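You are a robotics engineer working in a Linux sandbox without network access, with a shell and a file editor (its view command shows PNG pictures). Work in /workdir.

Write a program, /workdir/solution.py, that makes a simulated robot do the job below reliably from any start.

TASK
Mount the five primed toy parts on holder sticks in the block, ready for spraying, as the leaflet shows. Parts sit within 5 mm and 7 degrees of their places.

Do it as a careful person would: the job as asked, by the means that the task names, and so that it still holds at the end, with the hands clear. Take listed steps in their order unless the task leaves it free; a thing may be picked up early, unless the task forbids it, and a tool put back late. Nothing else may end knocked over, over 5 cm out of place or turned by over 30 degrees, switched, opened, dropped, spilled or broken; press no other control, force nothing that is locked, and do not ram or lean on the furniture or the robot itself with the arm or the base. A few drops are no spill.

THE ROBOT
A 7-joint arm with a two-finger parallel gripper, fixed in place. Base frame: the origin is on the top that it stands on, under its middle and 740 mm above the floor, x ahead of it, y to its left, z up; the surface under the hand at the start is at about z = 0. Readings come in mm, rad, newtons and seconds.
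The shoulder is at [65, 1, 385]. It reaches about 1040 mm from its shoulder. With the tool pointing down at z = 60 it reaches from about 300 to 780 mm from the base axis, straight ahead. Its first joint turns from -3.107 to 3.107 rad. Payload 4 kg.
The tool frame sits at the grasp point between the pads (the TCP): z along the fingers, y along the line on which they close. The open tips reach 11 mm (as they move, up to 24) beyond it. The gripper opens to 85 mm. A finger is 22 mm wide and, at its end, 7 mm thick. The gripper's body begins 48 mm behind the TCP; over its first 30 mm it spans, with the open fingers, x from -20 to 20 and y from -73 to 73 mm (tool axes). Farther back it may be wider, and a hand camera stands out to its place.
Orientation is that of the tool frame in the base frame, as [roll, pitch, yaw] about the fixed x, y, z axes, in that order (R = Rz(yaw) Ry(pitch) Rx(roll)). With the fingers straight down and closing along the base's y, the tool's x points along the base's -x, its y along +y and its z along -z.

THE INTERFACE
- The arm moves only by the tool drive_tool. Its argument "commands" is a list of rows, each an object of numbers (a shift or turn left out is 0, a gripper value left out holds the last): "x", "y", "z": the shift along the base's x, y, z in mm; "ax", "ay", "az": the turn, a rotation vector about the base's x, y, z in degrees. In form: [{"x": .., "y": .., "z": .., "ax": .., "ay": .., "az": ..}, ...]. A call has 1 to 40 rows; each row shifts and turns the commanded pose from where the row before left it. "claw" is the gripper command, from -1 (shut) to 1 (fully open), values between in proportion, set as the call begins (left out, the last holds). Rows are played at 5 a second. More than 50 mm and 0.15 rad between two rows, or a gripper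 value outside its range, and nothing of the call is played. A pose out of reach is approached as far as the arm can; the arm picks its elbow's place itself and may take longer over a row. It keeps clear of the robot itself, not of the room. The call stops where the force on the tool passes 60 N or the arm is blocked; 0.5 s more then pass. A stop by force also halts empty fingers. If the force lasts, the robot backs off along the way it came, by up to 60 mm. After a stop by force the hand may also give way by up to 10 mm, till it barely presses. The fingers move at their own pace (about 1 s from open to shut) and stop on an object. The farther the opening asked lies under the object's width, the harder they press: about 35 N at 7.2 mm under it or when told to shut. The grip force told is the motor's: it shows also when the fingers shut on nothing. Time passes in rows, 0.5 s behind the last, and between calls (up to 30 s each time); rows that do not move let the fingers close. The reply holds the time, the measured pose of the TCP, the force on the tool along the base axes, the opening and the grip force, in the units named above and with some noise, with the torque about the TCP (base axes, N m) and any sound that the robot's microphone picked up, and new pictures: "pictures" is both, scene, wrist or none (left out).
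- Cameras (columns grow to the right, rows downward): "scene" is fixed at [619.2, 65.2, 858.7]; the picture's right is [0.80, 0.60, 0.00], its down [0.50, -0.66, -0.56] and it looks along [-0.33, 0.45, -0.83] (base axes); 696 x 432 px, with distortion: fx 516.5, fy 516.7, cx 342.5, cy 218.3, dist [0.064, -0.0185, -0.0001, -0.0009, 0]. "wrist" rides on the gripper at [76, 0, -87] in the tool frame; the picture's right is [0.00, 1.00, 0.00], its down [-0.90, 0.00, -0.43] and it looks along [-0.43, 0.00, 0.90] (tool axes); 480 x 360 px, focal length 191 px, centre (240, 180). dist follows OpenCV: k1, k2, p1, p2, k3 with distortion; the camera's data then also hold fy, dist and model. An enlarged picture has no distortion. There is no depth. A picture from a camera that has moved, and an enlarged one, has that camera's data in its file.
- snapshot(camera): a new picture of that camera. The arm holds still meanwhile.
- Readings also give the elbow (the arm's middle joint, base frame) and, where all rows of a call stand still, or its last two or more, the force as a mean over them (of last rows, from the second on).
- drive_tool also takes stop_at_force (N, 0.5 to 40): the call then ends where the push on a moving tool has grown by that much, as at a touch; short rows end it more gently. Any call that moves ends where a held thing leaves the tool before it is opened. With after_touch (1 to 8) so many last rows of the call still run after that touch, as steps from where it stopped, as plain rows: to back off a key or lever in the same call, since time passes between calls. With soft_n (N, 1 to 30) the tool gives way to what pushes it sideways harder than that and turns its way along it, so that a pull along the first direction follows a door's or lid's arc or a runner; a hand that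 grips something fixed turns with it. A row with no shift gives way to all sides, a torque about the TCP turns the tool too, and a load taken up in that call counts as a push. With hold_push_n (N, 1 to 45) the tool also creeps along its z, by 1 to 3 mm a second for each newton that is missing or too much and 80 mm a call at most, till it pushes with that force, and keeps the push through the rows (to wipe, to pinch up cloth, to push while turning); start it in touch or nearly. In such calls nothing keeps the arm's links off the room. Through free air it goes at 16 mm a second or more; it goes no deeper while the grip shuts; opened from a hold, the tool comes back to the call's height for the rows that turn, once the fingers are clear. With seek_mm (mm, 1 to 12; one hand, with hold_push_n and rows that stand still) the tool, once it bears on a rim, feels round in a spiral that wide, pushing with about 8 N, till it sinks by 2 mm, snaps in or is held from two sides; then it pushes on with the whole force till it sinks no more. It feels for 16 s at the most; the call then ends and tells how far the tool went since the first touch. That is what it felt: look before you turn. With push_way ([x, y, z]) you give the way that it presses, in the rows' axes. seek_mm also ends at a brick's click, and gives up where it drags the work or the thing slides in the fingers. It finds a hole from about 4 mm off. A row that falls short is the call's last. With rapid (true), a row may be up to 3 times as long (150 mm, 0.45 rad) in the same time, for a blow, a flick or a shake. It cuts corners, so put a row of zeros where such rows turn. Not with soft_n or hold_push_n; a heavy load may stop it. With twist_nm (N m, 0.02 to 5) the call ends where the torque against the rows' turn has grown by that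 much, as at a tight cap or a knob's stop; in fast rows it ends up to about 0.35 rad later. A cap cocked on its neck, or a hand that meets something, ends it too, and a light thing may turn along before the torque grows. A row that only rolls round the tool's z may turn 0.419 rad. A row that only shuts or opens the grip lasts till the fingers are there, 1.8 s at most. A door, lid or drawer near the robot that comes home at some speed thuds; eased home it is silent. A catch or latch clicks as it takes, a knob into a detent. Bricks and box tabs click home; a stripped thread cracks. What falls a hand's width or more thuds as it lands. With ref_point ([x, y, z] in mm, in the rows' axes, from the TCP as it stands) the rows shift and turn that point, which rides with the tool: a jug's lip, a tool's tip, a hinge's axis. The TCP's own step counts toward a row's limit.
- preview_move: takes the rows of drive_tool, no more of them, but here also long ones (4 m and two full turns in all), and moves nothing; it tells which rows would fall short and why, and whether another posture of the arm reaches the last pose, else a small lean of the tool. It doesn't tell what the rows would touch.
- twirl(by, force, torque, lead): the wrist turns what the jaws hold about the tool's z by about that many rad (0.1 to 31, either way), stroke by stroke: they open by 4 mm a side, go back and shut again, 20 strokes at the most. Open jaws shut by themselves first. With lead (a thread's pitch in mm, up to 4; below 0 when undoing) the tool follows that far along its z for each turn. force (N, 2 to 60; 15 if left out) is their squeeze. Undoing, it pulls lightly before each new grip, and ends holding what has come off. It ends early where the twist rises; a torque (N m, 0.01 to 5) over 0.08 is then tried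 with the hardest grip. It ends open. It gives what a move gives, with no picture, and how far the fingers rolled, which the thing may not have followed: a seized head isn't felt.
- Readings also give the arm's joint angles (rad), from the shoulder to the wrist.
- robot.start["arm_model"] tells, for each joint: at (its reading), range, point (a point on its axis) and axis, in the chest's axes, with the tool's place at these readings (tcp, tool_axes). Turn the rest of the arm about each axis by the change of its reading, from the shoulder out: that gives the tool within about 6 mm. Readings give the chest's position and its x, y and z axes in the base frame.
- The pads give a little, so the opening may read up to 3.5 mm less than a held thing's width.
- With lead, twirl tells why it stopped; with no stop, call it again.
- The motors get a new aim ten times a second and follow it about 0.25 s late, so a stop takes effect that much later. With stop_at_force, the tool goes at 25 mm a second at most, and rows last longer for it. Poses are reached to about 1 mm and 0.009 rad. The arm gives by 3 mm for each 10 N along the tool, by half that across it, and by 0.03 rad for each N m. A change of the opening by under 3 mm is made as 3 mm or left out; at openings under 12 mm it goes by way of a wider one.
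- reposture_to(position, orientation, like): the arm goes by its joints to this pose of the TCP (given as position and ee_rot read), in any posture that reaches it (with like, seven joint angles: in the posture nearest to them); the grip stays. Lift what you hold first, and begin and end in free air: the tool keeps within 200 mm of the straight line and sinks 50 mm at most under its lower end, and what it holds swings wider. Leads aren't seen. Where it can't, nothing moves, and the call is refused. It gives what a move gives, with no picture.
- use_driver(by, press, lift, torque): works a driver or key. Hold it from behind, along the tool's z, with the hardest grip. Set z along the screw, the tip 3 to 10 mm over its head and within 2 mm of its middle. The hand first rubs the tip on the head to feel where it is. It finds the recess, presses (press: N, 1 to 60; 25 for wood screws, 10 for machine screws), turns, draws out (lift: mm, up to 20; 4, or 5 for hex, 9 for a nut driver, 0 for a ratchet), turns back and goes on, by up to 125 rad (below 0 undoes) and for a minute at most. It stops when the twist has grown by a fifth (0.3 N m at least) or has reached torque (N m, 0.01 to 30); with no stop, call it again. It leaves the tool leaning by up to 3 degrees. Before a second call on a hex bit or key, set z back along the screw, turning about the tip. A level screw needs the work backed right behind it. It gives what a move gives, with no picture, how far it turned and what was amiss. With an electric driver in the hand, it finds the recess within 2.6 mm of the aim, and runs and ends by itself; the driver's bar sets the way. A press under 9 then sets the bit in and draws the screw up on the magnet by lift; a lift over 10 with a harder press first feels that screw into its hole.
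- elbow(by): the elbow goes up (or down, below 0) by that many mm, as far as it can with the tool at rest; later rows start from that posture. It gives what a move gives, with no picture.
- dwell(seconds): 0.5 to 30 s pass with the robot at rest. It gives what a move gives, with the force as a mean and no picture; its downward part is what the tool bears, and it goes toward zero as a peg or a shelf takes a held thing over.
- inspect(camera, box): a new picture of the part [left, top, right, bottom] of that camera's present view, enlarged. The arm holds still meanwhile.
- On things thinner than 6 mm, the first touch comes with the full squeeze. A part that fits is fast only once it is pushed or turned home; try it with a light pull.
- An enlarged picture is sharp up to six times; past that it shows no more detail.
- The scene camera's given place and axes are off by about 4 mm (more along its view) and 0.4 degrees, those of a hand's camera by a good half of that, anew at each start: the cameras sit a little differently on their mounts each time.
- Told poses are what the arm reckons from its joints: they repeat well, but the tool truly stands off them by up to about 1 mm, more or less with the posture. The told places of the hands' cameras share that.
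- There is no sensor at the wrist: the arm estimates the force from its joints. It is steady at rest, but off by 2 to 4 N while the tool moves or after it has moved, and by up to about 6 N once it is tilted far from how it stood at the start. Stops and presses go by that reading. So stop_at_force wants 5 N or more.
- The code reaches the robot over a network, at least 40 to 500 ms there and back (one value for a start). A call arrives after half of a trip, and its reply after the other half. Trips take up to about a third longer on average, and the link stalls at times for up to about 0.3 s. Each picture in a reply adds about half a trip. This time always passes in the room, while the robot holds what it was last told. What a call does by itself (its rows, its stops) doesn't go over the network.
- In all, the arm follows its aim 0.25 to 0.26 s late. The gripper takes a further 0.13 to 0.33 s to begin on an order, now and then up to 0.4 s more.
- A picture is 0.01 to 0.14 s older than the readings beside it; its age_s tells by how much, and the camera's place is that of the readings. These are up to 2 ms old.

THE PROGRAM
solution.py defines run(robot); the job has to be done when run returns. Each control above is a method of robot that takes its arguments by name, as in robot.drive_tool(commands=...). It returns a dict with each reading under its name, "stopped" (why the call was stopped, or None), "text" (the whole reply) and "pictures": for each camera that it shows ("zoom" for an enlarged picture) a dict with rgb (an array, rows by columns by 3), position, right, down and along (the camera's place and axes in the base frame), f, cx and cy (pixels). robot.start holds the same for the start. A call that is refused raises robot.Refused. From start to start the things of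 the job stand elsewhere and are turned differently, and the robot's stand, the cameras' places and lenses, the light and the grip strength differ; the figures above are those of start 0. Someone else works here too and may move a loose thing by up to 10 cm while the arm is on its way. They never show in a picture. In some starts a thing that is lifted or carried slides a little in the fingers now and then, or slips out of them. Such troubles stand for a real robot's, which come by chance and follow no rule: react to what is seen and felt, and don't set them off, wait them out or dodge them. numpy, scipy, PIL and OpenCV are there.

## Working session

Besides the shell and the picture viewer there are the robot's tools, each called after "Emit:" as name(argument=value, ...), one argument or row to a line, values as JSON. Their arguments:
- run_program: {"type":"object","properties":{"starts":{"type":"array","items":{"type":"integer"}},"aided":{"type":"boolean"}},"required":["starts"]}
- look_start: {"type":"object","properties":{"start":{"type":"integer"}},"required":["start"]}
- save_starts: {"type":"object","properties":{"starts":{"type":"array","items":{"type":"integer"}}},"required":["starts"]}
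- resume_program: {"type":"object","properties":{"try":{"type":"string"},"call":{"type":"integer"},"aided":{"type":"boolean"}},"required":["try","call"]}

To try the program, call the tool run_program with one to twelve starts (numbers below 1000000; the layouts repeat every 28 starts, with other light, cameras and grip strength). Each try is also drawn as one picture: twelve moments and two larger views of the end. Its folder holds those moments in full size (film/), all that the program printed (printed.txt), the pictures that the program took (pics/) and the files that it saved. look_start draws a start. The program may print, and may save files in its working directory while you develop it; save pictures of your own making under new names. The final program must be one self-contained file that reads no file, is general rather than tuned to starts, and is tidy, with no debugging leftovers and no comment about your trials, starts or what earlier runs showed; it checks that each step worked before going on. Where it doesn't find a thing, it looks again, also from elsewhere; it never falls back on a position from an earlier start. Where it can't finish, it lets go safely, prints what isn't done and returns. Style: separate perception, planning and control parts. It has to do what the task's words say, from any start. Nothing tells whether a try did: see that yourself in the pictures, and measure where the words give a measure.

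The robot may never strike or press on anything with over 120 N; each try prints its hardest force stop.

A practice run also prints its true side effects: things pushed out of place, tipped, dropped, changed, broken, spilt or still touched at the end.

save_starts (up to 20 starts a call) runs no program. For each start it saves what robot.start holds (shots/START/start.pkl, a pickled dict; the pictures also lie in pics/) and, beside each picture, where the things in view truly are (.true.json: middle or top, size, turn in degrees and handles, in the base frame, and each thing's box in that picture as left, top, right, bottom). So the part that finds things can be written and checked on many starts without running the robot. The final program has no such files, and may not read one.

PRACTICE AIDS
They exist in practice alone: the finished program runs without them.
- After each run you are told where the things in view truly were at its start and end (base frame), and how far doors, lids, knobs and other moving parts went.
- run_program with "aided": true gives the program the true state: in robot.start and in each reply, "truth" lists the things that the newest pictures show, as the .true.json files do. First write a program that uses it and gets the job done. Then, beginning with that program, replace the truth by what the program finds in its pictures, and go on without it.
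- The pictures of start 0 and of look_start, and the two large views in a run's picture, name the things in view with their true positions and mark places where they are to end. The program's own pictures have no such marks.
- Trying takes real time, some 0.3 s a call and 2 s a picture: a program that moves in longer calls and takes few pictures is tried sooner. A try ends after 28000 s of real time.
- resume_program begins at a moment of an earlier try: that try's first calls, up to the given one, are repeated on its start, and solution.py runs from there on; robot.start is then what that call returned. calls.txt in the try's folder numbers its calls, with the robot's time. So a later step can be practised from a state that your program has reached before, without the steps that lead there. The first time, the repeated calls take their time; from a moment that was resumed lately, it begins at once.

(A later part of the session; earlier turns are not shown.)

```bash
cd /workdir; cat src/2_perception.py
```

```text
# ======================================================================================================================
# Perception
# ======================================================================================================================

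@dataclass(eq=False)
class Camera:
    name: str
    pose: np.ndarray = field(default_factory=lambda: np.eye(4))  # its true pose in the frame of the told one


class Lens:
    """A camera's projection at one moment, and the solids that may hide things from it."""

    def __init__(self, picture, camera, blinds=()):
        self.camera, self.blinds, self.range_map = camera, list(blinds), None
        self.told = pose_of(picture["position"], np.array([picture[k] for k in ("right", "down", "along")]).T)
        self.focal = np.array([picture["f"], picture.get("fy", picture["f"])])
        self.centre = np.array([picture["cx"], picture["cy"]]) - 0.5
        self.bend = picture.get("dist", (0, 0))[:2]
        self.size = np.array(picture["rgb"].shape[1::-1])

    @property
    def pose(self):
        return self.told @ self.camera.pose

    @property
    def eye(self):
        return place_of(self.pose)

    def project(self, points):
        local = (points - self.eye) @ self.pose[:3, :3]
        flat = np.clip(local[..., :2] / np.maximum(local[..., 2:], 1), -2, 2)
        square = np.minimum(dot(flat, flat), 1)[..., None]
        return flat * (1 + square * (self.bend[0] + square * self.bend[1])) * self.focal + self.centre

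    def pixel_size(self, points):
        return np.maximum((points - self.eye) @ axis_of(self.pose), 1) / self.focal[0]

    def frames(self, pixels, margin=2):
        x, y = np.moveaxis(pixels, -1, 0)
        return (x > margin) & (y > margin) & (x < self.size[0] - 1 - margin) & (y < self.size[1] - 1 - margin)

    def add_blinds(self, boxes):
        self.blinds, self.range_map = self.blinds + boxes, None

    def free_range(self, rays):
        return np.min([np.full(rays.shape[:-1], 1e4)] + [blind.entry(self.eye, rays) for blind in self.blinds], 0)

    def sees(self, points, balls=()):
        """Whether points are in the picture, and hidden neither by the blinds nor by the balls."""
        pixels, distance = self.project(points), np.sqrt(dot(points - self.eye, points - self.eye))
        if distance.size > 2000:
            if self.range_map is None:
                flat = (np.moveaxis(np.mgrid[2:self.size[0]:4, 2:self.size[1]:4], 0, -1) - self.centre) / self.focal
                self.range_map = self.free_range(unit(np.insert(flat, 2, 1, -1) @ self.pose[:3, :3].T))
            cells = np.clip(pixels.astype(int) // 4, 0, np.subtract(self.range_map.shape, 1))
            return self.frames(pixels) & (self.range_map[cells[..., 0], cells[..., 1]] > distance - 5)
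        rays = (points - self.eye) / distance[..., None]
        seen = self.frames(pixels) & (self.free_range(rays) > distance - 1)
        if len(balls):
            offsets = balls[:, :3] - self.eye
            along = rays @ offsets.T
            inside = balls[:, 3] ** 2 - dot(offsets, offsets) + along ** 2
            seen &= ~((inside > 0) & (along > 0) & (along - np.sqrt(abs(inside)) < distance[..., None])).any(-1)
        return seen


class View(Lens):
    """A picture, as brightness and two hues whose steps don't depend on the exposure."""
    OPPONENTS = np.array([[0.2, 0.3, 0.1], [1.5, -1.5, 0], [0.5, 0.5, -1]], np.float32).T

    def __init__(self, picture, camera, blinds=()):
        super().__init__(picture, camera, blinds)
        self.colour = np.log(picture["rgb"].astype(np.float32) + 25) @ self.OPPONENTS
        self.smooth = cv2.GaussianBlur(self.colour, (0, 0), 0.8)
        self.edge_maps = {}

    @staticmethod
    def sample(image, pixels):
        flat = pixels.reshape(-1, 2).astype(np.float32)
        rows = np.resize(flat, (len(flat) // 1024 + 1, 1024, 2))
        values = cv2.remap(image, rows, None, cv2.INTER_LINEAR, borderMode=cv2.BORDER_REPLICATE)
        return values.reshape(-1, image.shape[2])[:len(flat)].reshape(pixels.shape[:-1] + image.shape[2:])

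    def colour_at(self, points):
        return self.sample(self.smooth, self.project(points))

    def edge_map(self, blur):
        """The edges' directions as doubled angles, spread by about that many pixels; faint edges count less."""
        step = int(np.clip(np.round(2 * np.log2(blur)), 0, 8))
        if step not in self.edge_maps:
            blur = 2 ** (step / 2)
            smooth = cv2.GaussianBlur(self.colour, (0, 0), 0.7 + 0.2 * blur)
            gx, gy = (cv2.Sobel(smooth, -1, *order, scale=1 / 8) for order in ((1, 0), (0, 1)))
            tensor = np.dstack([dot(gx, gx) - dot(gy, gy), 2 * dot(gx, gy), dot(gx, gx) + dot(gy, gy)])
            tensor = cv2.GaussianBlur(tensor, (0, 0), blur)
            self.edge_maps[step] = tensor[..., :2] / (tensor[..., 2:] + 4e-4 / blur)
        return self.edge_maps[step]

    def agreement(self, points, tangents, slack):
        """From -1 to 1: whether the picture has an edge of that direction within some mm of each point."""
        pixels = self.project(points)
        x, y = np.moveaxis(unit(np.cross(points - self.eye, tangents) @ self.pose[:3, :2]), -1, 0)
        edges = self.sample(self.edge_map(slack / np.median(self.pixel_size(points.reshape(-1, 3)[::17]))), pixels)
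        return edges[..., 0] * (x * x - y * y) + edges[..., 1] * 2 * x * y

    def across(self, points, tangents):
        return unit(np.cross(points - self.eye, tangents))

    def edge_offsets(self, points, tangents, reach):
        """How far across its tangent the likeliest edge lies from each point, and how clear that edge is (0 to 1)."""
        pixel, normals = self.pixel_size(points)[:, None], self.across(points, tangents)
        reach = np.maximum(reach, 2.0 * pixel)
        steps = np.linspace(-1, 1, 2 * int(min(np.median(reach / pixel), 30) * 1.5) + 5) * (reach + pixel)
        lines = points[:, None] + normals[:, None] * steps[..., None]
        colours = np.mean([self.colour_at(lines + (tangents * pixel * side)[:, None]) for side in (-1.2, 0, 1.2)], 0)
        pitch = steps[:, 1:2] - steps[:, :1]
        slope = np.linalg.norm(np.gradient(colours, axis=1), axis=-1) * pixel / pitch
        before, here, after = slope[:, :-2], slope[:, 1:-1], slope[:, 2:]
        peaks = np.where((here >= before) & (here > after), here, 0)
        best = np.arange(len(points)), (np.sqrt(peaks) * np.exp(-(steps[:, 1:-1] / reach) ** 2)).argmax(1)
        between = 0.5 * (after - before)[best] / np.maximum((2 * here - before - after)[best], 1e-9)
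        clarity = peaks[best] ** 2 / (peaks[best] ** 2 + 6e-4)
        return steps[:, 1:-1][best] + np.clip(between, -1, 1) * pitch[:, 0], clarity


@lru_cache(maxsize=None)
def lathe_surface(kind):
    """A net of points and normals over a turned thing. Sharp corners get a fan of normals."""
    corners = np.vstack([[0, 0], kind.profile, [0, kind.length]])
    sides = np.diff(corners, axis=0)
    slopes = np.arctan2(-sides[:, 0], sides[:, 1])
    bends = np.r_[0, np.diff(slopes), 0]
    rounded = np.where(abs(bends) < np.radians(25), bends / 2, 0)
    rows = []
    for i, side in enumerate(sides):
        begin, end = slopes[i] - rounded[i], slopes[i] + rounded[i + 1]
        rows += [[*corners[i] + side * t, begin + (end - begin) * t]
                 for t in np.linspace(0, 1, int(np.linalg.norm(side) / 3) + 2)]
    radius, height, slope = np.array(rows).T[:, :, None, None]
    spokes = circle(1, 0, 24)[0]
    return radius * spokes + height * UP, np.cos(slope) * spokes + np.sin(slope) * UP


def lathe_outline(kind, eye):
    """Points and tangents of a turned thing's silhouette and marks, seen from a place in its frame."""
    points, normals = lathe_surface(kind)
    net = np.concatenate([points, normals, dot(normals, eye - points)[..., None]], -1)
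    found = []
    for a, b in ((net[:-1], net[1:]), (net, np.roll(net, 1, 1))):
        turning = a[..., 6] * b[..., 6] < 0
        a, b = a[turning], b[turning]
        found.append(a + (b - a) * a[:, 6:] / (a[:, 6:] - b[:, 6:]))
    found = np.vstack(found)
    edges = [(found[:, :3], unit(np.cross(found[:, 3:6], found[:, :3] - eye)))]
    edges += [circle(r, h * UP, 12) for r, h, way in kind.marks if way * unit(eye - h * UP)[2] > 0.25]
    points, tangents = map(np.vstack, zip(*edges))
    towards = points[:, None] + unit(eye - points)[:, None] * np.geomspace(1, kind.length, 24)[:, None]
    hidden = np.hypot(towards[..., 0], towards[..., 1]) < kind.radius_at(towards[..., 2]) - 0.4
    points, tangents = points[~hidden.any(1)], tangents[~hidden.any(1)]
    spaced = np.unique(np.round(unit(points - eye) * np.linalg.norm(eye) / 1.5), axis=0, return_index=True)[1]
    return points[spaced], tangents[spaced]


def slab_outline(kind, eye):
    """Points and tangents of a slab's edges and holes, seen from a place in its frame."""
    solid = kind.solid
    ends, eye = np.array([solid.low, solid.high]), carried(inverse(solid.frame), [eye])[0]
    facing = np.array([eye < ends[0], eye > ends[1]])
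    edges = [circle(HOLE_RADIUS, hole, 10) for hole in kind.holes]
    for (along, a, b), i, j in product(((0, 1, 2), (1, 0, 2), (2, 0, 1)), (0, 1), (0, 1)):
        if (b == 2 and j == 1) if kind.top_only else (facing[i, a] or facing[j, b]):
            count = int((ends[1, along] - ends[0, along]) ** 0.7 / 3) + 1
            points = np.zeros((count, 3))
            points[:, along] = np.linspace(*ends[:, along], 2 * count + 1)[1::2]
            points[:, a], points[:, b] = ends[i, a], ends[j, b]
            edges.append((points, np.tile(np.eye(3)[along], (count, 1))))
    points, tangents = map(np.vstack, zip(*edges))
    return carried(solid.frame, points), tangents @ solid.frame[:3, :3].T


def outline(kind, pose, lens):
    """Points and tangents of the edges that a thing in that pose shows to a camera."""
    trace = lathe_outline if isinstance(kind, Lathe) else slab_outline
    points, tangents = trace(kind, carried(inverse(pose), [lens.eye])[0])
    return carried(pose, points), tangents @ pose[:3, :3].T


def seen_outline(thing, lens, others=()):
    """The part of a thing's outline that isn't hidden, also by other things, and its share of the whole."""
    points, tangents = outline(thing.kind, thing.pose, lens)
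    seen = lens.sees(points, balls_of(t for t in others if t is not thing))
    return points[seen], tangents[seen], seen.mean()


def match_of(thing, views, others=(), slack=0.6):
    """How well the pictures bear out a thing's outline (up to 1), and how many whole views of it they add up to."""
    total = shown = 0.0
    for view in views:
        points, tangents, share = seen_outline(thing, view, others)
        if share:
            offset, _ = view.edge_offsets(points, tangents, 2 * slack)
            nearness = np.exp(-(offset / np.hypot(slack, 0.7 * view.pixel_size(points))) ** 2)
            total, shown = total + share * (view.agreement(points, tangents, slack) * nearness).mean(), shown + share
    return total / max(shown, 0.2), shown


def sweep(kind, poses, shifts, views, slack, keep=1):
    """The best matches among all the poses, each shifted in all the ways."""
    total, shown = np.zeros((2, len(poses), len(shifts)))
    for view, (i, pose) in product(views, enumerate(poses)):
        framed = np.flatnonzero(view.frames(view.project(Thing(kind, pose).middle + shifts), margin=-150))
        if len(framed):
            points, tangents = outline(kind, pose, view)
            points = points + shifts[framed, None]
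            seen = view.sees(points)
            total[i, framed] += (view.agreement(points, tangents, slack) * seen).mean(1)
            shown[i, framed] += seen.mean(1)
    scores = total / (shown + 0.5)
    best = np.unravel_index(np.argsort(-scores, axis=None)[:keep], scores.shape)
    return [Thing(kind, shifted(poses[i], shifts[j]), scores[i, j]) for i, j in zip(*best)]


def grid(reach, pitch, heights=(0,)):
    """Level shifts within a square."""
    x, y = (np.arange(-(r // pitch), r // pitch + 1) * pitch for r in np.broadcast_to(reach, 2))
    return np.array(list(product(x, y, heights)), float)


@dataclass
class Play:
    """How far a fit may plausibly shift (mm) and turn (degrees) a thing or a camera, along and about given axes."""
    shift: tuple
    rotation: tuple
    axes: np.ndarray = field(default_factory=lambda: np.eye(3))

    @property
    def basis(self):
        return np.kron(np.eye(2), self.axes) * np.r_[self.shift, np.radians(self.rotation)]


ON_THE_LEVEL = Play((15, 15, 0), (0, 0, 10))
LEANING = Play((15, 15, 1), (2, 2, 10))
FIXED = Play((0, 0, 0), (0, 0, 0))
LEAFLET_PLAY = Play((15, 15, 3), (1, 1, 10))
SCENE_CAMERA_PLAY = Play((4, 4, 10), (0.4, 0.4, 0.4))
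HAND_CAMERA_PLAY = Play((2.5, 2.5, 3.5), (0.3, 0.3, 0.3))


def fit(plays, views, reaches, others=()):
    """Moves things and cameras, each within its play, till the things' outlines lie on the pictures' edges."""
    bodies = list(plays)
    things = [b for b in bodies if isinstance(b, Thing)]
    spent = np.zeros(6 * len(bodies))
    for reach in reaches:
        slopes, offsets, weights = [], [], []
        for view, thing in product(views, things):
            points, tangents, share = seen_outline(thing, view, others)
            if not share:
                continue
            normals = view.across(points, tangents)
            offset, clarity = view.edge_offsets(points, tangents, reach)
            slope = np.zeros((len(points), len(bodies), 6))
            twist = np.c_[normals, np.cross(points - thing.middle, normals)]
            slope[:, bodies.index(thing)] = twist @ plays[thing].basis
            if view.camera in plays:
                twist = np.c_[normals, np.cross(points - view.eye, normals)] @ np.kron(np.eye(2), view.pose[:3, :3])
                slope[:, bodies.index(view.camera)] = -twist @ plays[view.camera].basis
            noise = np.hypot(0.25 + 0.25 * reach, 0.5 * view.pixel_size(points))
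            slopes.append(slope.reshape(len(points), -1) / noise[:, None])
            offsets.append(offset / noise)
            weights.append(clarity * min(1, 30 / len(points)))
        if not slopes:
            break
        slopes, offsets, weights = map(np.concatenate, (slopes, offsets, weights))
        step = np.zeros_like(spent)
        for width in (4, 2, 1.2, 0.8):
            weighted = slopes.T * (weights / (1 + ((offsets - slopes @ step) / width) ** 2) ** 2)
            step = np.linalg.solve(weighted @ slopes + np.eye(len(step)), weighted @ offsets - spent)
        spent += step
        for body, move in zip(bodies, step.reshape(-1, 6)):
            shift, rotation = np.split(plays[body].basis @ move, 2)
            if isinstance(body, Camera):
                body.pose = body.pose @ pose_of(shift, turn(rotation))
            else:
                body.pose = pose_of(body.middle + shift, turn(rotation)) @ shifted(body.pose, -body.middle)
    for thing in things:
< truncated lines 288-474 >
..., yellow = np.median(steps, 0)
    return float(np.clip(brightness - 0.06 + 3 * (yellow + 0.365), -0.1, 0.1))


def socket_darkness(part, views):
    """From -1 to 1: whether a part's socket, where it faces a camera, looks darker than the foot round it."""
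    spots, votes = carried(part.pose, np.vstack([[0, 0, 0], circle(10.5, 0, 6)[0]])), []
    for view in views:
        if dot(unit(spots[0] - view.eye), axis_of(part.pose)) > 0.3 and view.sees(spots).all():
            brightness = view.colour_at(spots)[:, 0]
            votes.append(np.clip((np.median(brightness[1:]) - brightness[0]) / 0.1 - 1, -1, 1))
    return np.mean(votes) if votes else 0.0


def identify_part(middle, views, world, kinds=PARTS, white=0.0, others=()):
    """The kind and the pose that best explain a ball at a place: upright unless the pictures say otherwise."""
    tilts = np.concatenate([all_round(20) @ pitched(np.radians(tilt)) for tilt in (35, 70, 100, 125)])
    options = []
    for kind in kinds:
        colour = white if kind is BODY else -white
        upright = sweep(kind, [pose_of(middle * [1, 1, 0] + UP * world.floor_at(middle))], grid(6, 2), views, 1.5)[0]
        fit({upright: Play((5, 5, 0.7), (0, 0, 0))}, views, (4, 2, 1), others)
        options.append((upright.match + colour + 0.06, upright))
        if upright.match < 0.7:
            poses = pose_of(middle - tilts[:, :, 2] * (kind.waist + 1), tilts)
            guesses = best_of_each_tilt(sweep(kind, poses, grid(2.5, 2.5, (-2.5, 0, 2.5)), views, 1.5, keep=40))
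            for guess in sorted(guesses, key=lambda g: -g.match - 0.1 * socket_darkness(g, views))[:3]:
                fit({guess: free_play(guess, 5, 20)}, views, (5, 3, 2, 1), others)
                if degrees_between(axis_of(guess.pose), UP) > 12:
                    options.append((guess.match + colour + 0.1 * socket_darkness(guess, views), guess))
    part = max(options, key=lambda option: option[0])[1]
    return retilted(part, views, others) if degrees_between(axis_of(part.pose), UP) > 12 else part


def cork_spots(views, world, known):
    """Places on the board and the table round it that are as red as a cork, and aren't yet explained."""
    spots = carried(world.board.pose, grid((560, 240), 3))
    spots[:, 2] = world.floor_at(spots) + 11
    spots = spots[(world.block.solid.distance(spots) > 12) & (world.leaflet.solid.distance(spots) > 6)]
    for ball in balls_of(known):
        spots = spots[np.linalg.norm(spots - ball[:3], axis=1) > ball[3] + 3]
    redness = np.clip(tints(spots, views, world.board)[..., 1], 0, 0.3)
    redness = np.nansum(redness, 0) / (np.isfinite(redness).sum(0) + 0.3)
    spots, redness, found = spots[redness > 0.08], redness[redness > 0.08], []
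    while len(spots) and len(found) < 10:
        best = max(KDTree(spots).query_ball_point(spots, 8), key=lambda near: redness[near].sum())
        if redness[best].sum() < 1.2:
            break
        found.append(np.average(spots[best], 0, redness[best]))
        far = np.linalg.norm(spots - found[-1], axis=1) > 18
        spots, redness = spots[far], redness[far]
    return found


def on_axis(thing, heights):
    return carried(thing.pose, np.outer(heights, UP))


def rod_contrast(stick, heights, views):
    """The colour of a stick's rod at some heights, less the colour beside it."""
    points, steps = on_axis(stick, heights), [np.zeros(3)]
    for view in views:
        aside = 8 * view.across(points, axis_of(stick.pose))
        step = view.colour_at(points) - (view.colour_at(points + aside) + view.colour_at(points - aside)) / 2
        steps += list(step[view.sees(points)])
    return np.median(steps, 0)


def is_stick_coloured(stick, views, board):
    """Whether a stick's cork is redder than the board, and its rod isn't."""
    cork, rod = (tints(on_axis(stick, stick.kind.length - depths), views, board)[..., 1]
                 for depths in (np.arange(4, 15, 2), np.arange(34, 64, 3)))
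    return 2 * (cork > 0.1).sum() > (cork <= 0.1).sum() and (rod < 0.07).sum() > (rod >= 0.07).sum()


def likeliest(sticks, world, others):
    """The best match, though not one that is sunk into its floor or into other things."""
    def merit(stick):
        balls = stick.balls()
        sunk = (world.floor_at(balls[:, :3]) + balls[:, 3] - balls[:, 2])[[0, -3]].max()
        return stick.match - 0.05 * max(sunk - 1.5, 0) - overlaps(stick, others)

    return max(sticks, key=merit)


def fitted(things, views, others):
    for thing in things:
        fit({thing: free_play(thing, 4, 3)}, views, (3, 2, 1.5, 1), others)
    return things


def resloped(stick, views, world, others):
    """A lying stick with its slope searched anew: it may lie flat on its floor, or with either end on something."""
    kind, axis = stick.kind, axis_of(stick.pose)
    cork = on_axis(stick, [kind.length - 11])[0]
    rotations = yawed(np.arctan2(axis[1], axis[0]) + np.radians(range(-8, 9, 2))) @ pitched(kind.lying_tilt)
    axes = rotations[:, :, 2]
    feet = (cork - axes * (kind.length - 11)) * [1, 1, 0] + np.outer(world.floor_at(cork) + kind.depth_under(axes), UP)
    guesses = sweep(kind, pose_of(feet, rotations), grid(8, 2), views, 1.2, keep=2)
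    best_fit(guesses, views, (3, 2, 1), others=others)
    if max(guess.match for guess in guesses + [stick]) < 0.42:
        poses = turned_about(stick.pose, cork, np.radians(grid((24, 8), 4)[:, :2]) @ [unit(np.cross(axis, UP)), UP])
        guesses += fitted(sweep(kind, poses, grid(6, 3, range(-6, 13, 3)), views, 1.5, keep=3), views, others)
    best = likeliest(guesses, world, others)
    return likeliest([Thing(kind, best.pose, best.match - 0.03, best.shown), stick], world, others)


def identify_stick(cork, views, world, others):
    """A lying stick with its cork at a place, as a long and as a short one, with a bonus for the likelier."""
    def lying(kind, rotations):
        return pose_of(cork - rotations[:, :, 2] * (kind.length - 11), rotations)

    rough = sweep(SHORT, lying(SHORT, all_round(5) @ pitched(np.pi / 2)), grid(3, 3), views, 2.5)[0]
    turns = np.concatenate([yawed(np.radians([-3, 0, 3])) @ rough.pose[:3, :3] @ pitched(dip) for dip in (0, -0.06)])
    long, short = fitted([sweep(kind, lying(kind, turns), grid(4, 2, (-2, 0, 2)), views, 1.2)[0] for kind in STICKS],
                         views, others)
    if short.match < 0.38 or overlaps(short, others):
        turns = np.concatenate([all_round(5) @ pitched(np.radians(tilt)) for tilt in range(72, 109, 9)])
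        guesses = sweep(SHORT, lying(SHORT, turns), grid(8, 4, range(-4, 17, 5)), views, 2, keep=30)
        short = likeliest([short] + fitted(best_of_each_tilt(guesses)[:6], views, others), world, others)
    short = resloped(short, views, world, others)
    lengthened = Thing(LONG, short.pose @ pose_of(UP * (SHORT.length - LONG.length)))
    long = likeliest([long] + fitted([lengthened], views, others), world, others)
    bonus = 0.3 * longness(long, short, views)
    return [(long, bonus), (short, -bonus)]


def longness(long, short, views):
    """Of two guesses for one stick: above zero if its rod goes on to the long one's end, else below."""
    heights = np.arange(4, 32, 3)
    end, rest = (rod_contrast(long, heights + begin, views) for begin in (0, LONG.length - SHORT.length + 16))
    goes_on = np.clip(end @ rest / (rest @ rest + 1e-6), 0, 1)
    return np.clip(goes_on - 0.5 + 2 * (long.match / max(short.match, 0.1) - 0.88), -0.7, 0.7)


def sticks_at_block(kind, views, world, others):
    """The best matches for a stick that lies on the block or leans on it."""
    block, guesses = world.block, []
    places = carried(block.pose, grid((210, 150), 4)) * [1, 1, 0]
    floors, distances = world.floor_at(places), block.solid.distance(places + UP * (BLOCK_TOP - 10))
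    for tilt in [kind.lying_tilt] + [np.radians(90 + way * slope) for way in (-1, 1) for slope in range(21, 66, 6)]:
        beside = (floors < BLOCK_TOP) & (distances < 50 * abs(np.tan(tilt)) + 10)
        near = (floors == BLOCK_TOP) if tilt == kind.lying_tilt else beside
        for rotation in all_round(6) @ pitched(tilt):
            axis = rotation[:, 2]
            pose = pose_of(-axis * [1, 1, 0] * kind.length * (axis[2] < 0) + UP * kind.depth_under(axis), rotation)
            shifts, balls = places[near] + np.outer(floors[near], UP), Thing(kind, pose).balls()[::2]
            gaps = (block.solid.distance(balls[:, :3] + shifts[:, None]) - balls[:, 3]).min(1)
            guesses += sweep(kind, [pose], shifts[abs(gaps) < 2.5], views, 2.5)
    guesses = sorted(guesses, key=lambda guess: -guess.match)[:24]
    for guess in guesses:
        fit({guess: free_play(guess, 4, 4)}, views, (4, 3, 2, 1), others)
    return spaced([guess for guess in guesses if guess.shown > 0.8], 20)


def caught_at_seat(seated, views, others):
    """The best match for a thing that has fallen onto its seat. The higher up it has stuck, the more it may lean."""
    kind, guesses = seated.kind, []
    depth, pitch = (HOLE_DEPTH, 2) if kind in STICKS else (CORK_LENGTH, 6)
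    mouth = on_axis(seated, [depth])[0]
    for lift in np.arange(0, depth - 2, 3):
        tilts = np.radians(grid(30 * pitch / (depth - lift), pitch))
        guesses += sweep(kind, turned_about(shifted(seated.pose, UP * lift), mouth, tilts), grid(2, 2), views, 1.5)
    guesses = fitted(sorted(guesses, key=lambda guess: -guess.match)[:3], views, others)
    return max(guesses, key=lambda guess: guess.evidence)


def find_rack(board, sticks):
    """The rack's frame in the board's: with x towards the far end, and with the lanes where the sticks lie."""
    along, across, _ = carried(inverse(board.pose), [stick.middle for stick in sticks]).T
    aside = np.median((across + LANE / 2) % LANE - LANE / 2)
    return pose_of((0, aside, 0), yawed(np.pi * (np.median(along) > 0)))


def racked(thing, views, world, others):
    """A stick that lies in a lane of the rack, fitted anew as the saddles hold it. Any other thing stays as it is."""
    if thing.kind in PARTS or world.rack is None:
        return thing
    rack = world.board.pose @ world.rack
    lane = round(carried(inverse(rack), [thing.middle])[0, 1] / LANE)
    bedded = Thing(thing.kind, rack @ pose_of((RACK_END, lane * LANE, RACK_HEIGHT), pitched(-np.pi / 2)))
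    if not is_near(thing, bedded, 9, 7):
        return thing
    others = [other for other in others if other is not thing]
    fit({bedded: Play((3, 2, 0.3), (0, 0, 1), rack[:3, :3])}, views, (4, 2, 1.5, 1), others)
    return bedded if bedded.match > 0.78 * thing.match else thing


def follow(thing, views, others=()):
    """A thing found again within a few mm of where it was."""
    guesses = [Thing(thing.kind, thing.pose), sweep(thing.kind, [thing.pose], grid(6, 2), views, 1.2)[0]]
    best_fit(guesses, views, (3, 2, 1, 0.7), free_play(thing, 2, 1.5), [t for t in others if t is not thing])
    return max(guesses, key=lambda guess: guess.evidence)


def held_play(tool, scale=1.0):
    """A held thing slides between the pads and turns about the closing line, and hardly otherwise."""
    return Play((2 * scale, 0.8, 2 * scale), (1, 2 * scale, 1), tool[:3, :3])


def slid_guesses(thing, tool, views, angles, across):
    """The best matches for a held thing that has turned between the pads by one of the angles, and slid."""
    kind, axis, closing, guesses = thing.kind, axis_of(thing.pose), tool[:3, 1], []
    pivot = place_of(thing.pose) + axis * dot(place_of(tool) + axis_of(tool) * 10 - place_of(thing.pose), axis)
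    for pose in turned_about(thing.pose, pivot, np.outer(np.radians(angles), closing)):
        plane = np.array([axis_of(pose), unit(np.cross(closing, axis_of(pose))), closing])
        shifts = grid((78 if kind in STICKS else 12, across), 3) @ plane
        shifts = shifts[can_be_held(kind, inverse(tool) @ shifted(pose, shifts))]
        guesses += sweep(kind, [pose], shifts, views, 1.5, keep=3)
    return sorted(guesses, key=lambda guess: -guess.match)


def without(view, sticks):
    """A view less the patches where the sticks show: a small copy of each is put right before the camera."""
    veiled = copy(view)
    veiled.add_blinds([box((-0.1, 0.1), (-0.1, 0.1), (0, stick.kind.length / 100),
                           shifted(stick.pose, 0.99 * (view.eye - place_of(stick.pose)))) for stick in sticks])
    return veiled


def is_mix_up(guess, stick, views, others):
    """Whether a new guess at a held stick owes its lead to other sticks, or has one of the pictures against it."""
    views = [without(view, [other for other in others if other.kind in STICKS]) for view in views]
    gains = [evidence_for(guess, [view]) - evidence_for(stick, [view]) for view in views]
    return sum(gains) < 0.02 or min(gains) < -0.07


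def find_held(thing, tool, views, others):
    """A held thing found again. It counts as having slid or turned only if that explains the pictures much better."""
    kind = thing.kind
    best = unmoved = best_fit([Thing(kind, thing.pose)], views, (3, 2, 1, 0.7), held_play(tool))
    to_beat = evidence_for(best, views) + 0.06
    searches = ([0], 0 if kind in STICKS else 6, 0.4), (range(-48, 49, 6), 9, 0.25), (range(-120, 121, 4), 18, 0.0)
    for angles, across, enough in searches:
        for guess in slid_guesses(thing, tool, views, angles, across)[:3 + across // 3]:
            fit({guess: held_play(tool, 2)}, views, (4, 2, 1, 0.7))
            evidence = evidence_for(guess, views)
            if (evidence > to_beat and is_borne_out(guess, views, 0.25)
                    and can_be_held(kind, inverse(tool) @ guess.pose)
                    and (kind in PARTS or not is_mix_up(guess, unmoved, views, others))):
                best, to_beat = guess, evidence
        if kind in PARTS:
            best = retilted(best, views)
            to_beat = evidence_for(best, views) + 0.12
        if min(clear_matches(best, views).values(), default=1) > enough:
            break
    return best


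def clear_matches(thing, views):
    """A thing's match in each view that shows a fair part of it, also by the measure of the best view."""
    looks = {view: match_of(thing, [view]) for view in views}
    fair = max([0.1] + [0.25 * shown for _, shown in looks.values()])
    return {view: match for view, (match, shown) in looks.items() if shown >= fair}


def is_refuted(thing, views):
    """Whether a view has a thing neither in its place nor a trifle aside."""
    return any(match < 0.17 and seen_alone(thing, view).match < 0.45
               for view, match in clear_matches(thing, views).items())


def is_borne_out(thing, views, least):
    return min(clear_matches(thing, views).values(), default=0) > least


def has_gone(thing, views, others):
    """Whether a camera looks at a thing's place and none sees it there."""
    looks = [match_of(thing, [view], others, slack=1.5) for view in views]
    return any(shown > 0.75 for _, shown in looks) and not any(match > 0.25 for match, _ in looks)
```

```bash
cd /workdir; cat src/1_model.py; cat dev.py
```

```text
"""Mounts five primed toy parts on holder sticks in the block, in the leaflet's order.

The parts of this file: geometry (what the things look like), perception (where they are), planning (how the arm
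gets there), control (moving it) and the job itself. Lengths are in mm, poses are 4 x 4 matrices in the base frame.
"""
from collections import Counter
from copy import copy
from dataclasses import dataclass, field
from functools import lru_cache
from itertools import accumulate, product

import cv2
import numpy as np
from scipy.sparse.csgraph import dijkstra
from scipy.spatial import KDTree
from scipy.spatial.transform import Rotation

# ======================================================================================================================
# Geometry
# ======================================================================================================================

UP = np.array([0.0, 0.0, 1.0])


def first(items):
    return next(iter(items), None)


def unit(v):
    return v / np.maximum(np.linalg.norm(v, axis=-1, keepdims=True), 1e-9)


def dot(a, b):
    return np.einsum("...i,...i->...", a, b)


def turn(vector):
    """Rotation matrices of rotation vectors."""
    vector = np.array(vector, float)
    return Rotation.from_rotvec(vector.reshape(-1, 3)).as_matrix().reshape(vector.shape[:-1] + (3, 3))


def yawed(angle):
    return turn(np.multiply.outer(angle, UP))


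def pitched(angle):
    return turn(np.multiply.outer(angle, [0.0, 1.0, 0.0]))


def aligning(a, b):
    """The smallest rotation that takes direction a to direction b."""
    axis = np.cross(a, b) + 1e-7 * np.cross(a, [0.6, 0.8, 0.0])
    return turn(unit(axis) * np.arccos(np.clip(dot(a, b), -1, 1))[..., None])


def degrees_between(a, b):
    return np.degrees(np.arccos(np.clip(dot(a, b), -1, 1)))


def pose_of(place=(0, 0, 0), rotation=np.eye(3)):
    place, rotation = np.asarray(place, float), np.asarray(rotation, float)
    pose = np.zeros(np.broadcast_shapes(place.shape[:-1], rotation.shape[:-2]) + (4, 4))
    pose[..., :3, :3], pose[..., :3, 3], pose[..., 3, 3] = rotation, place, 1
    return pose


def place_of(pose):
    return pose[..., :3, 3]


def axis_of(pose):
    return pose[..., :3, 2]


def yaw_of(pose):
    return np.arctan2(pose[1, 0], pose[0, 0])


def shifted(pose, by):
    return pose_of(place_of(pose) + by, pose[..., :3, :3])


def inverse(pose):
    back = np.swapaxes(pose[..., :3, :3], -1, -2)
    return pose_of(-np.einsum("...ij,...j->...i", back, place_of(pose)), back)


def carried(pose, points):
    """Points (n, 3) of a frame in the frame's parent, for one pose or a stack of them."""
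    return np.asarray(points) @ np.swapaxes(pose[..., :3, :3], -1, -2) + place_of(pose)[..., None, :]


def pose_error(pose, target):
    """The shift and the rotation vector that lead from one pose to another."""
    return place_of(target) - place_of(pose), Rotation.from_matrix(target[:3, :3] @ pose[:3, :3].T).as_rotvec()


def circle(radius, centre, count):
    """Points and tangents of a level circle."""
    angle = np.arange(count) * 2 * np.pi / count
    spokes = np.c_[np.cos(angle), np.sin(angle), 0 * angle]
    return spokes * radius + centre, np.cross(UP, spokes)


@dataclass
class Box:
    frame: np.ndarray
    low: tuple
    high: tuple

    def moved(self, pose):
        return Box(pose @ self.frame, self.low, self.high)

    def grown(self, by):
        return Box(self.frame, np.subtract(self.low, by), np.add(self.high, by))

    def distance(self, points):
        """Signed distance of points from the box."""
        local = (points - place_of(self.frame)) @ self.frame[:3, :3]
        beyond = np.maximum(self.low - local, local - self.high)
        return np.linalg.norm(np.maximum(beyond, 0), axis=-1) + np.minimum(beyond.max(-1), 0)

    def nearest_point(self, point):
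        return carried(self.frame, np.clip(carried(inverse(self.frame), [point]), self.low, self.high))[0]

    def entry(self, origin, rays):
        """How far along each ray the box begins; infinite where the ray misses it."""
        start = (origin - place_of(self.frame)) @ self.frame[:3, :3]
        rays = rays @ self.frame[:3, :3] + 1e-9
        a, b = (self.low - start) / rays, (self.high - start) / rays
        near, far = np.minimum(a, b).max(-1), np.maximum(a, b).min(-1)
        return np.where((near < far) & (near > 0), near, np.inf)

    def rim_points(self, pitch):
        """Points along the twelve edges."""
        ticks = [np.linspace(a, b, int((b - a) / pitch) + 2) for a, b in zip(self.low, self.high)]
        points = np.array(list(product(*ticks)))
        on_faces = (np.isclose(points, self.low) | np.isclose(points, self.high)).sum(1)
        return carried(self.frame, points[on_faces >= 2])


def box(x, y, z, frame=np.eye(4)):
    return Box(frame, *np.array([sorted(x), sorted(y), sorted(z)], float).T)


class Lathe:
    """A turned thing. Its frame lies in the middle of its foot, with z along its axis."""

    def __init__(self, name, profile, marks, waist, balls, lying_tilt, solid=None):
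        self.name = name
        self.profile = np.array(profile, float)  # (radius, height), from the foot to the top
        self.marks = marks  # circles that show on an end face: (radius, height, the way the face looks)
        self.waist = waist  # the height at which it is gripped or rests when it lies
        self.balls = np.array(balls, float)  # (height, radius) of balls that cover it
        self.lying_tilt = np.radians(lying_tilt)
        self.length = self.profile[-1, 1]
        self.width = 2 * self.radius_at(waist)
        self.solid = solid  # a box that is about as good as the thing at hiding others
        self.unmarked = Lathe(name, profile, [], waist, balls, lying_tilt) if marks else self

    def radius_at(self, height):
        return np.interp(height, self.profile[:, 1], self.profile[:, 0], left=0, right=0)

    def depth_under(self, axis):
        """How far the thing reaches below its frame when its axis points that way."""
        rise = axis[..., 2:]
        return (self.profile[:, 0] * np.sqrt(np.maximum(1 - rise ** 2, 0)) - self.profile[:, 1] * rise).max(-1)


def holder_stick(name, length):
    rod = length - 20
    profile = [(2.3, 0), (4, 2), (4, rod), (9, rod), (9, rod + 3), (7, rod + 3), (7, rod + 15), (4.7, length)]
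    balls = [(h, 4.3) for h in np.arange(3, rod, 4)] + [(rod + 2, 9.2), (rod + 8, 7.5), (rod + 14, 7.5)]
    cork = box((-8, 8), (-8, 8), (rod, length))
    return Lathe(name, profile, [(4.7, length, 1)], rod - 25, balls, 90 - np.degrees(5 / rod), cork)


LONG = holder_stick("long stick", 120)
SHORT = holder_stick("short stick", 82)
HEAD = Lathe(
    "head",
    [(12.5, 0), (15.0, 1.3), (17.2, 3), (19.1, 5), (20.3, 7), (21.2, 9), (21.9, 11), (22.3, 13), (22.5, 16), (21.8, 19),
     (20.5, 22), (19.0, 25), (17.0, 28), (14.3, 31), (11.8, 33), (9.4, 35), (7.2, 37), (4.6, 40), (2.1, 44)],
    [(7.3, 0, -1), (2.1, 44, 1)], 16, [(18, 22.5), (36, 9)], 112, box((-18, 18), (-18, 18), (1, 33)))
BODY = Lathe(
    "body",
    [(13.0, 0), (15.8, 1.7), (18.0, 4), (19.4, 7), (20.0, 10), (20.4, 14), (20.45, 18), (19.85, 22), (18.8, 26),
     (17.5, 30), (15.8, 34), (13.3, 38), (10.5, 41), (7.3, 43), (5.9, 44), (5.9, 45), (7.5, 48), (7.5, 49)],
    [(7.3, 0, -1), (7.5, 49, 1)], 17, [(16, 20.5), (28, 18), (44, 9)], 105, box((-16, 16), (-16, 16), (1, 40)))
BALL = Lathe("ball", [(21.5 * np.sin(a), 21.5 - 21.5 * np.cos(a)) for a in np.linspace(0.1, 3.04, 14)], [], 21.5, [], 0)
STICKS, PARTS = (LONG, SHORT), (HEAD, BODY)
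KIT = {LONG: 3, SHORT: 2, BODY: 2, HEAD: 3}  # how many of each, in the leaflet's order
HOLDER = {LONG: LONG, SHORT: SHORT, HEAD: LONG, BODY: SHORT}
CORK_LENGTH = 17


class Slab:
    """A thing with flat faces, given by a box in its frame, and the holes in the box's top."""
    waist = 0.0

    def __init__(self, name, solid, holes=(), top_only=False):
        self.name, self.solid, self.holes, self.top_only = name, solid, np.array(holes, float), top_only


BOARD_TOP = 12.0
LANE = 48.0  # the pitch of the sticks in their rack
RACK_HEIGHT, RACK_END = 13.0, -150.5  # in the rack's frame: where the sticks' axes and their feet lie
SADDLES = [(RACK_END - along, (lane - 2) * LANE + side, 7.5) for side in (-6, 6)  # as balls
           for lane, stick in enumerate((LONG, SHORT, LONG, SHORT, LONG)) for along in (10.5, stick.length - 25.5)]
SADDLE_RADIUS = 5.5
HOLE_RADIUS, HOLE_DEPTH = 4.4, 25.0
HOLES = {LONG: [(-70, 22, 0), (0, 22, 0), (70, 22, 0)], SHORT: [(-35, -22, 0), (35, -22, 0)]}
BOARD = Slab("board", box((-340, 340), (-145, 145), (-BOARD_TOP, 0)))
BLOCK = Slab("block", box((-105, 105), (-45, 45), (-40, 0)), HOLES[LONG] + HOLES[SHORT])
BLOCK_TOP = BOARD_TOP + 40
HALF_TURN = pose_of(rotation=yawed(np.pi))
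LEAFLET = Slab("leaflet", box((-210, 210), (0, 297), (-110, 0), pose_of((0, 0, 4), turn([np.radians(60), 0, 0]))),
               top_only=True)
WALL = box((580, 2000), (-2000, 2000), (-100, 2000))  # in the rack's frame: no room is counted on past the far end
MID_BOARD = box((-260, 260), (-35, 35), (0, 200))  # in the board's frame: loads keep near here, away from the edges
TABLE = box((-3000, 3000), (-3000, 3000), (-100, 0))
UNDER_PART_HEIGHT = box((-3000, 3000), (-3000, 3000), (-100, 60))
UNDER_LEAFLET_HEIGHT = box((-3000, 3000), (-3000, 3000), (-100, 270))
STAND = [box((-100, 130), (-130, 230), (0, 108)), box((-120, -25), (125, 225), (0, 1200))]
ARM_BASE = box((8, 112), (-52, 52), (0, 450))


@dataclass(eq=False)
class Thing:
    kind: object
    pose: np.ndarray
    match: float = 0.0  # how well the pictures bear out its outline
    shown: float = 0.0  # how many whole views of it they add up to

    @property
    def middle(self):
        return place_of(self.pose) + axis_of(self.pose) * self.kind.waist

    @property
    def evidence(self):
        return self.shown * (self.match - 0.2)

    @property
    def solid(self):
        return self.kind.solid.moved(self.pose)

    def balls(self):
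        return np.c_[place_of(self.pose) + np.outer(self.kind.balls[:, 0], axis_of(self.pose)), self.kind.balls[:, 1]]


def is_near(thing, other, distance, degrees):
    return (np.linalg.norm(thing.middle - other.middle) < distance
            and degrees_between(axis_of(thing.pose), axis_of(other.pose)) < degrees)


def balls_of(things):
    return np.vstack([np.zeros((0, 4))] + [thing.balls() for thing in things])


def gap_between(thing, other):
    own, rest = thing.balls()[:, None], other.balls()
    return (np.linalg.norm(own[..., :3] - rest[:, :3], axis=-1) - own[..., 3] - rest[:, 3]).min()


def overlaps(thing, others):
    """Whether much of a thing lies where others are."""
    own, rest = thing.balls()[:, None], balls_of(others)
    gaps = np.linalg.norm(own[..., :3] - rest[:, :3], axis=-1) / (own[..., 3] + rest[:, 3])
    return (gaps < (1.1 if thing.kind in STICKS else 0.6)).any(1).mean() > 0.45


@dataclass
class World:
    """What is known of the workplace."""
    board: Thing
    leaflet: Thing = None
    block: Thing = None
    rack: np.ndarray = None  # in the board's frame
    loose: list = field(default_factory=list)
    mounted: dict = field(default_factory=dict)  # (kind, number of the hole) -> thing

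    @property
    def things(self):
        return self.loose + list(self.mounted.values())

    @property
    def upright(self):
        """The way that the block's holes point."""
        return axis_of(self.block.pose)

    @property
    def block_may_lean(self):
        """The block stands level, unless it reaches well over the board's edge."""
        corners = self.block.solid.rim_points(300) * [1, 1, 0] + UP * BOARD_TOP / 2
        return self.board.solid.distance(corners).max() > 25

    def seat(self, kind, hole, lift=0.0):
        """Where the foot of a thing belongs, or the place that much above it."""
        stick = HOLDER[kind]
        rise = 0 if kind is stick else stick.length - CORK_LENGTH
        return carried(self.block.pose, HOLES[stick])[hole] + self.upright * (rise - HOLE_DEPTH + lift)

    def seated(self, kind, hole):
        return Thing(kind, pose_of(self.seat(kind, hole), self.block.pose[:3, :3]))

    def free_holes(self, kind):
        """The holes that are ready for a thing of that kind, the farthest from the robot first."""
        holes = [hole for hole in range(KIT[kind])
                 if (kind, hole) not in self.mounted and (kind in STICKS or (HOLDER[kind], hole) in self.mounted)]
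        return sorted(holes, key=lambda hole: -np.linalg.norm(self.seat(kind, hole)[:2]))

    def is_blocked(self, kind, hole, without=()):
        """Whether a loose thing takes up the room of a seat."""
        return any(gap_between(self.seated(kind, hole), thing) < 0 for thing in self.loose if thing not in without)

    def floor_at(self, points):
        """The height of the block under points, or of the board under or close by them, else that of the table."""
        flat = points * [1, 1, 0]
        return np.select([self.block.solid.distance(flat + UP * (BLOCK_TOP - 10)) < 1,
                          self.board.solid.distance(flat + UP * BOARD_TOP / 2) < 7], [BLOCK_TOP, BOARD_TOP], 0.0)


def finger_reach(opening):
    """How far the finger tips stand beyond the TCP."""
    return np.interp(opening, [0, 25, 40, 55, 70, 85], [24.5, 24.3, 23.0, 20.5, 16.5, 11.0])


def hand_boxes(opening, closing_to=None):
    """The fingers and the rest of the hand as boxes in the tool frame."""
    inner, tip = opening / 2, finger_reach(opening)
    end = tip if closing_to is None else finger_reach(closing_to)
    widest = max(66, inner + 31)
    fingers, rest = [], [
        box((-20, 20), (-42, 42), (-100, -48)), box((-38, 38), (-38, 38), (-310, -98)),
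        box((-56, -30), (-25, 25), (-121, -84)), box((30, 76), (-50, 50), (-170, -138))]
    for side in (-1, 1):
        fingers += [box((-11, 11), (side * inner, side * (inner + 7)), (tip - 38, end)),
                    box((-11, 11), (side * (inner + 7), side * (inner + 14)), (tip - 38, end - 6))]
        rest += [box((-14, 14), (side * inner, side * (inner + 31)), (tip - 58, tip - 38)),
                 box((-20, 20), (side * 8, side * (inner + 12)), (-80, tip - 58)),
                 box((-14, 14), (side * 20, side * (widest + inner + 31) / 2), (-50, tip - 58)),
                 box((-14, 14), (side * 20, side * widest), (-95, -50))]
    return fingers, rest


def cork_room(stick, poses):
    """For poses of a held stick in the tool frame: how far its collar and its cork keep from the fingers."""
    rims = np.vstack([circle(radius, height * UP, 20)[0] for radius, height in stick.profile[3:7]])
    tip = finger_reach(stick.width)
    return np.min([box((-11, 11), (side * stick.width / 2, side * 40), (tip - 58, tip)).distance(carried(poses, rims))
                   for side in (-1, 1)], (0, -1))


def can_be_held(kind, poses):
    """For poses in the tool frame: whether a thing is between the pads, and no part of it in the fingers."""
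    if kind in PARTS:
        return np.full(poses.shape[:-2], True)
    tip = finger_reach(kind.width)
    rod = carried(poses, np.outer(np.arange(0, kind.length - 20, 5), UP))
    return (box((-11, 11), (-4, 4), (tip - 38, tip)).distance(rod).min(-1) < 3) & (cork_room(kind, poses) > -2.5)


HAND_CAMERA_BOX = box((30, 97), (-14, 14), (-126, -84))
HAND_CAMERA = pose_of((76, 0, -87), np.array([[0, 1, 0], [-0.9026, 0, -0.4305], [-0.4305, 0, 0.9026]]).T)
SIGHT_PAST_FINGERS = HAND_CAMERA @ pose_of(rotation=turn([np.radians(13), 0, 0]))
"""Development wrapper: logs what the job does and keeps every view with the fits made on it."""
import sys,time,pickle,traceback; sys.path.insert(0,'/workdir')
import sol, viz
from viz import *
TROUBLES=6; RESUME=None; LOG=None; T0=time.time()
def log(*a):
    print(f'{time.time()-T0:5.0f}',*a,file=LOG,flush=True)
def fmt(x):
    if isinstance(x,Thing): return f'{x.kind.name[:5]}@{x.middle.round(1)}t{degrees_between(axis_of(x.pose),UP):.1f}m{x.match:.2f}s{x.shown:.1f}'
    return str(x)
STATE={'n':0,'depth':0,'job':None}
def save(tag,views,things,others=()):
    ims=[]
    for v in views[:6]:
        im=draw(v,things,balls=()); ims.append(cv2.resize(im,(int(im.shape[1]*360/im.shape[0]),360),interpolation=cv2.INTER_AREA))
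    STATE['n']+=1; name=f'o{STATE["n"]:03d}_{tag}'; mont(ims,min(len(ims),3),name+'.jpg'); return name
def wrap_fn(name,views_at):
    f=getattr(sol,name)
    def g(*a,**k):
        r=f(*a,**k); vs=a[views_at]
        extra=''
        if name in('find_held','follow'): extra='moved '+str((r.middle-a[0].middle).round(1))+f' {degrees_between(axis_of(r.pose),axis_of(a[0].pose)):.1f}deg per view '+str(np.round([match_of(r,[v]) for v in vs],2).tolist())
        tag=save(name,vs,[r]); log('   ',name,fmt(r),extra,tag)
        if name in('find_block','find_leaflet'): pickle.dump(dict(views=[pack(v) for v in vs],board=a[1].pose),open(tag+'.pkl','wb'))
        if name=='find_held': pickle.dump(dict(kind=a[0].kind.name,pose=a[0].pose,tool=a[1],views=[pack(v) for v in vs]),open(tag+'.pkl','wb'))
        return r
    setattr(sol,name,g)
for n,i in (('find_board',0),('find_block',0),('find_leaflet',0),('identify_part',1),('follow',1),('find_held',2)): wrap_fn(n,i)
_is=sol.identify_stick
def is_(cork,views,world,others):
    r=_is(cork,views,world,others); log('    stick',cork.round(0),fmt(r[0][0]),fmt(r[1][0]),f'bonus {r[0][1]:.2f}'); return r
sol.identify_stick=is_
_rf=Job.refind_slabs
def rf_(self,views):
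    b0=self.world.board; _rf(self,views); STATE['n']+=1; STATE['views']=views
    log('  board',(self.world.board.middle-b0.middle).round(1),f'{self.world.board.match:.2f}',f'o{STATE["n"]:03d}_stock.pkl')
    pickle.dump(dict(views=[pack(v) for v in views],world=pack_world(self.world)),open(f'o{STATE["n"]:03d}_stock.pkl','wb'))
Job.refind_slabs=rf_
_fit=sol.fit
def fit_(plays,views,reaches,others=()):
    before={b:b.pose.copy() for b in plays}; _fit(plays,views,reaches,others)
    if len(plays)>1:
        th=[b for b in plays if isinstance(b,Thing)]
        log('    joint',' | '.join((fmt(b) if b in th else b.name)+' d'+str((place_of(b.pose)-place_of(before[b])).round(1))+f'{np.degrees(np.linalg.norm(pose_error(b.pose,before[b])[1])):.1f}' for b in plays),save('joint',views,th))
sol.fit=fit_
_gone=sol.has_gone
def gone_(thing,views,others):
    r=_gone(thing,views,others); looks=[match_of(thing,[v],others,slack=1.5) for v in views]
    if r or (max(l[1] for l in looks)>.75 and max(l[0] for l in looks)<.35): log('    gone?',r,fmt(thing),np.round(looks,2).tolist(),save('gone',views,[thing]))
    return r
sol.has_gone=gone_
def wrap_m(cls,name,after=None):
    f=getattr(cls,name)
    def g(self,*a,**k):
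        if not after: log(name,*[fmt(x) if isinstance(x,Thing) else getattr(x,'name',x if isinstance(x,(int,float)) else '') for x in a])
        r=f(self,*a,**k)
        if after: after(self,r,*a,**k)
        return r
    setattr(cls,name,g)
for n in ('survey','get_bearings','mount','set_down','wind_up','examine_held'): wrap_m(Job,n)
wrap_m(Job,'measure_held',lambda s,r,v:s.in_doubt and log('  DOUBT'))
FORCE_EXAMINE=False; SEEN_KINDS=set()
def force(s,r,g):
    kind=g.thing.kind
    if FORCE_EXAMINE and s.held and kind not in SEEN_KINDS: SEEN_KINDS.add(kind); s.in_doubt=True
wrap_m(Job,'fetch',force)
wrap_m(Job,'take_stock',lambda s,r,again:log('  stock',[fmt(t) for t in s.world.loose],[(k[0].name[:5],k[1]) for k in s.world.mounted],save('found',STATE['views'],s.world.things)))
_fetch=Job.fetch
def fetch_(s,g):
    log('fetch',fmt(g.thing),'open',g.opening,'due',s.is_due,'held',place_of(g.held.pose).round(0),axis_of(g.held.pose).round(2)); return _fetch(s,g)
Job.fetch=fetch_
wrap_m(Job,'nudge',lambda s,r,p:log('NUDGE',place_of(p.stance.pose).round(0),axis_of(p.stance.pose).round(2),p.shift.round(0)))
wrap_m(Arm,'settle',lambda s,r,t:r or log('  UNSETTLED',pose_error(s.pose,t),s.force,s.angles))
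wrap_m(Job,'travel',lambda s,r,st:log(f'  travel cost {st.cost:.1f} tilt {degrees_between(axis_of(st.pose),-UP):.0f}',s.arm.angles))
wrap_m(Job,'push_home',lambda s,r,mouth,seat:log('  push',r,'foot-seat',(place_of(s.carried_thing().pose)-seat).round(1),'F',STATE['last'].get('force')))
wrap_m(Job,'book',lambda s,r,t,hole:log('  book',t.kind.name,hole,(t.kind,hole) in s.world.mounted,(t.middle-s.world.seat(t.kind,hole)-UP*t.kind.waist).round(1),f'{degrees_between(axis_of(t.pose),UP):.1f}'))
DROPS={}; TRIP=[0]
def inject(name,where):
    f=getattr(Job,name)
    def g(self,*a,**k):
        d=DROPS.get(TRIP[0])
        if where=='pick': TRIP[0]+=1; r=f(self,*a,**k); d=DROPS.get(TRIP[0])
        if d and d[0]==where and self.held:
            del DROPS[TRIP[0]]; log('INJECT DROP',d); STATE['dropped']=self.held.kind
            to=np.array(d[1],float)@(self.world.block.pose[:3,:3].T if where=='seat' else np.eye(3))
            self.arm.glide(shifted(self.arm.pose,to))
            if len(d)>2: self.arm.glide(turned_about(self.arm.pose,place_of(self.arm.pose),self.arm.pose[:3,1]*d[2]))
            if where=='push':
                self.let_go(); raise sol.Trouble('injected loss at the seat')
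            self.arm.open_to(open_width(self.held.kind)); self.arm.open_to(0); self.check_grip()
        return r if where=='pick' else f(self,*a,**k)
    setattr(Job,name,g)
inject('fetch','pick'); inject('sight_seat','seat')
FORCE_PUSH=False
_cg=Planner.choose_grasp
def cg_(s,w,things,near,may_mount=True,tight=False):
    if FORCE_PUSH and STATE.get('dropped') and len(things)<=1 and things and things[0].kind is STATE['dropped']: return None
    if FORCE_PUSH and STATE.get('dropped') and not may_mount: return None
    return _cg(s,w,things,near,may_mount,tight)
Planner.choose_grasp=cg_
wrap_m(Job,'nudge',lambda s,r,p:STATE.pop('dropped',None))
_sab=sol.sticks_at_block
def sab_(kind,views,world,others):
    r=_sab(kind,views,world,others); log('    at_block',[fmt(t) for t in r[:3]],save('at_block',views,r[:3])); return r
sol.sticks_at_block=sab_
class Spy:
    def __init__(s,r): s.r=r; s.start=r.start; s.Refused=r.Refused; s.n=0
    def __getattr__(s,name):
        f=getattr(s.r,name)
        def g(**k):
            s.n+=1
            try: r=f(**k)
            except s.r.Refused as e: log(f'   #{s.n} REFUSED',name,str(e)[:200]); raise
            if 'position' in r:
                STATE['last']=r
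                keys=('time_s','position','ee_rot','force','ft_torque','opening','grasp_force','joint angles','elbow','chest','joints allow')
                extra=[l for l in r['text'].split('\n') if l and not l.startswith(keys)] if name!='snapshot' else []
                extra=[l for l in extra if not l.startswith(('mean force','stopped in','stops so far'))]
                if r['stopped'] or 'claw' in k or extra or max(map(abs,r['force']))>9: log(f'   #{s.n} {name} t{r["time_s"]:.0f}',r['position'],'open',r['opening'],'F',r['force'],(r['stopped'] or '')[:70],' '.join(l for l in extra if not l.startswith(('mean force','stopped in')))[:200])
            return r
        return g
def run(robot):
    global LOG,T0
    LOG=open('log.txt','w'); T0=time.time(); said=[]
    def say(*a): log('PRINT',*a); said.append(' '.join(map(str,a)))
    sol.print=say; Job.MOST_TROUBLES=TROUBLES
    try:
        spy=Spy(robot)
        if RESUME:
            now=spy.start; spy.start=pickle.load(open(f'/workdir/shots/{RESUME[0]}/start.pkl','rb')); j=Job(spy); j.arm.read(now)
            d=pickle.load(open('/workdir/runs/'+RESUME[1],'rb')); j.world=unpack_world(d['world']); j.calibrated=True
            j.eyes.wrist.pose,j.eyes.scene.pose=d['views'][0]['cam'][1],d['views'][1]['cam'][1]
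            for k in j.world.mounted: j.mountings[k]=1
            j.run()
        else: sol.run(spy)
    except Exception: log(traceback.format_exc()); print(traceback.format_exc()[-600:])
    print('; '.join(s for s in said if not s.startswith('Mounted')),f'[{time.time()-T0:.0f}s]')
_rk=sol.racked
def rk_(thing,views,world,others):
    r=_rk(thing,views,world,others)
    if thing.kind in STICKS: log('    racked',fmt(thing),'->',fmt(r) if r is not thing else 'same')
    return r
sol.racked=rk_
_cas=sol.caught_at_seat
def cas_(seated,views,others):
    t=time.time(); r=_cas(seated,views,others); log('    caught',fmt(r),'off',(r.middle-seated.middle).round(1),'per view',np.round([match_of(r,[v],others) for v in views],2).tolist(),f'{time.time()-t:.1f}s',save('caught',views,[r])); return r
sol.caught_at_seat=cas_
inject('push_home','push')
```

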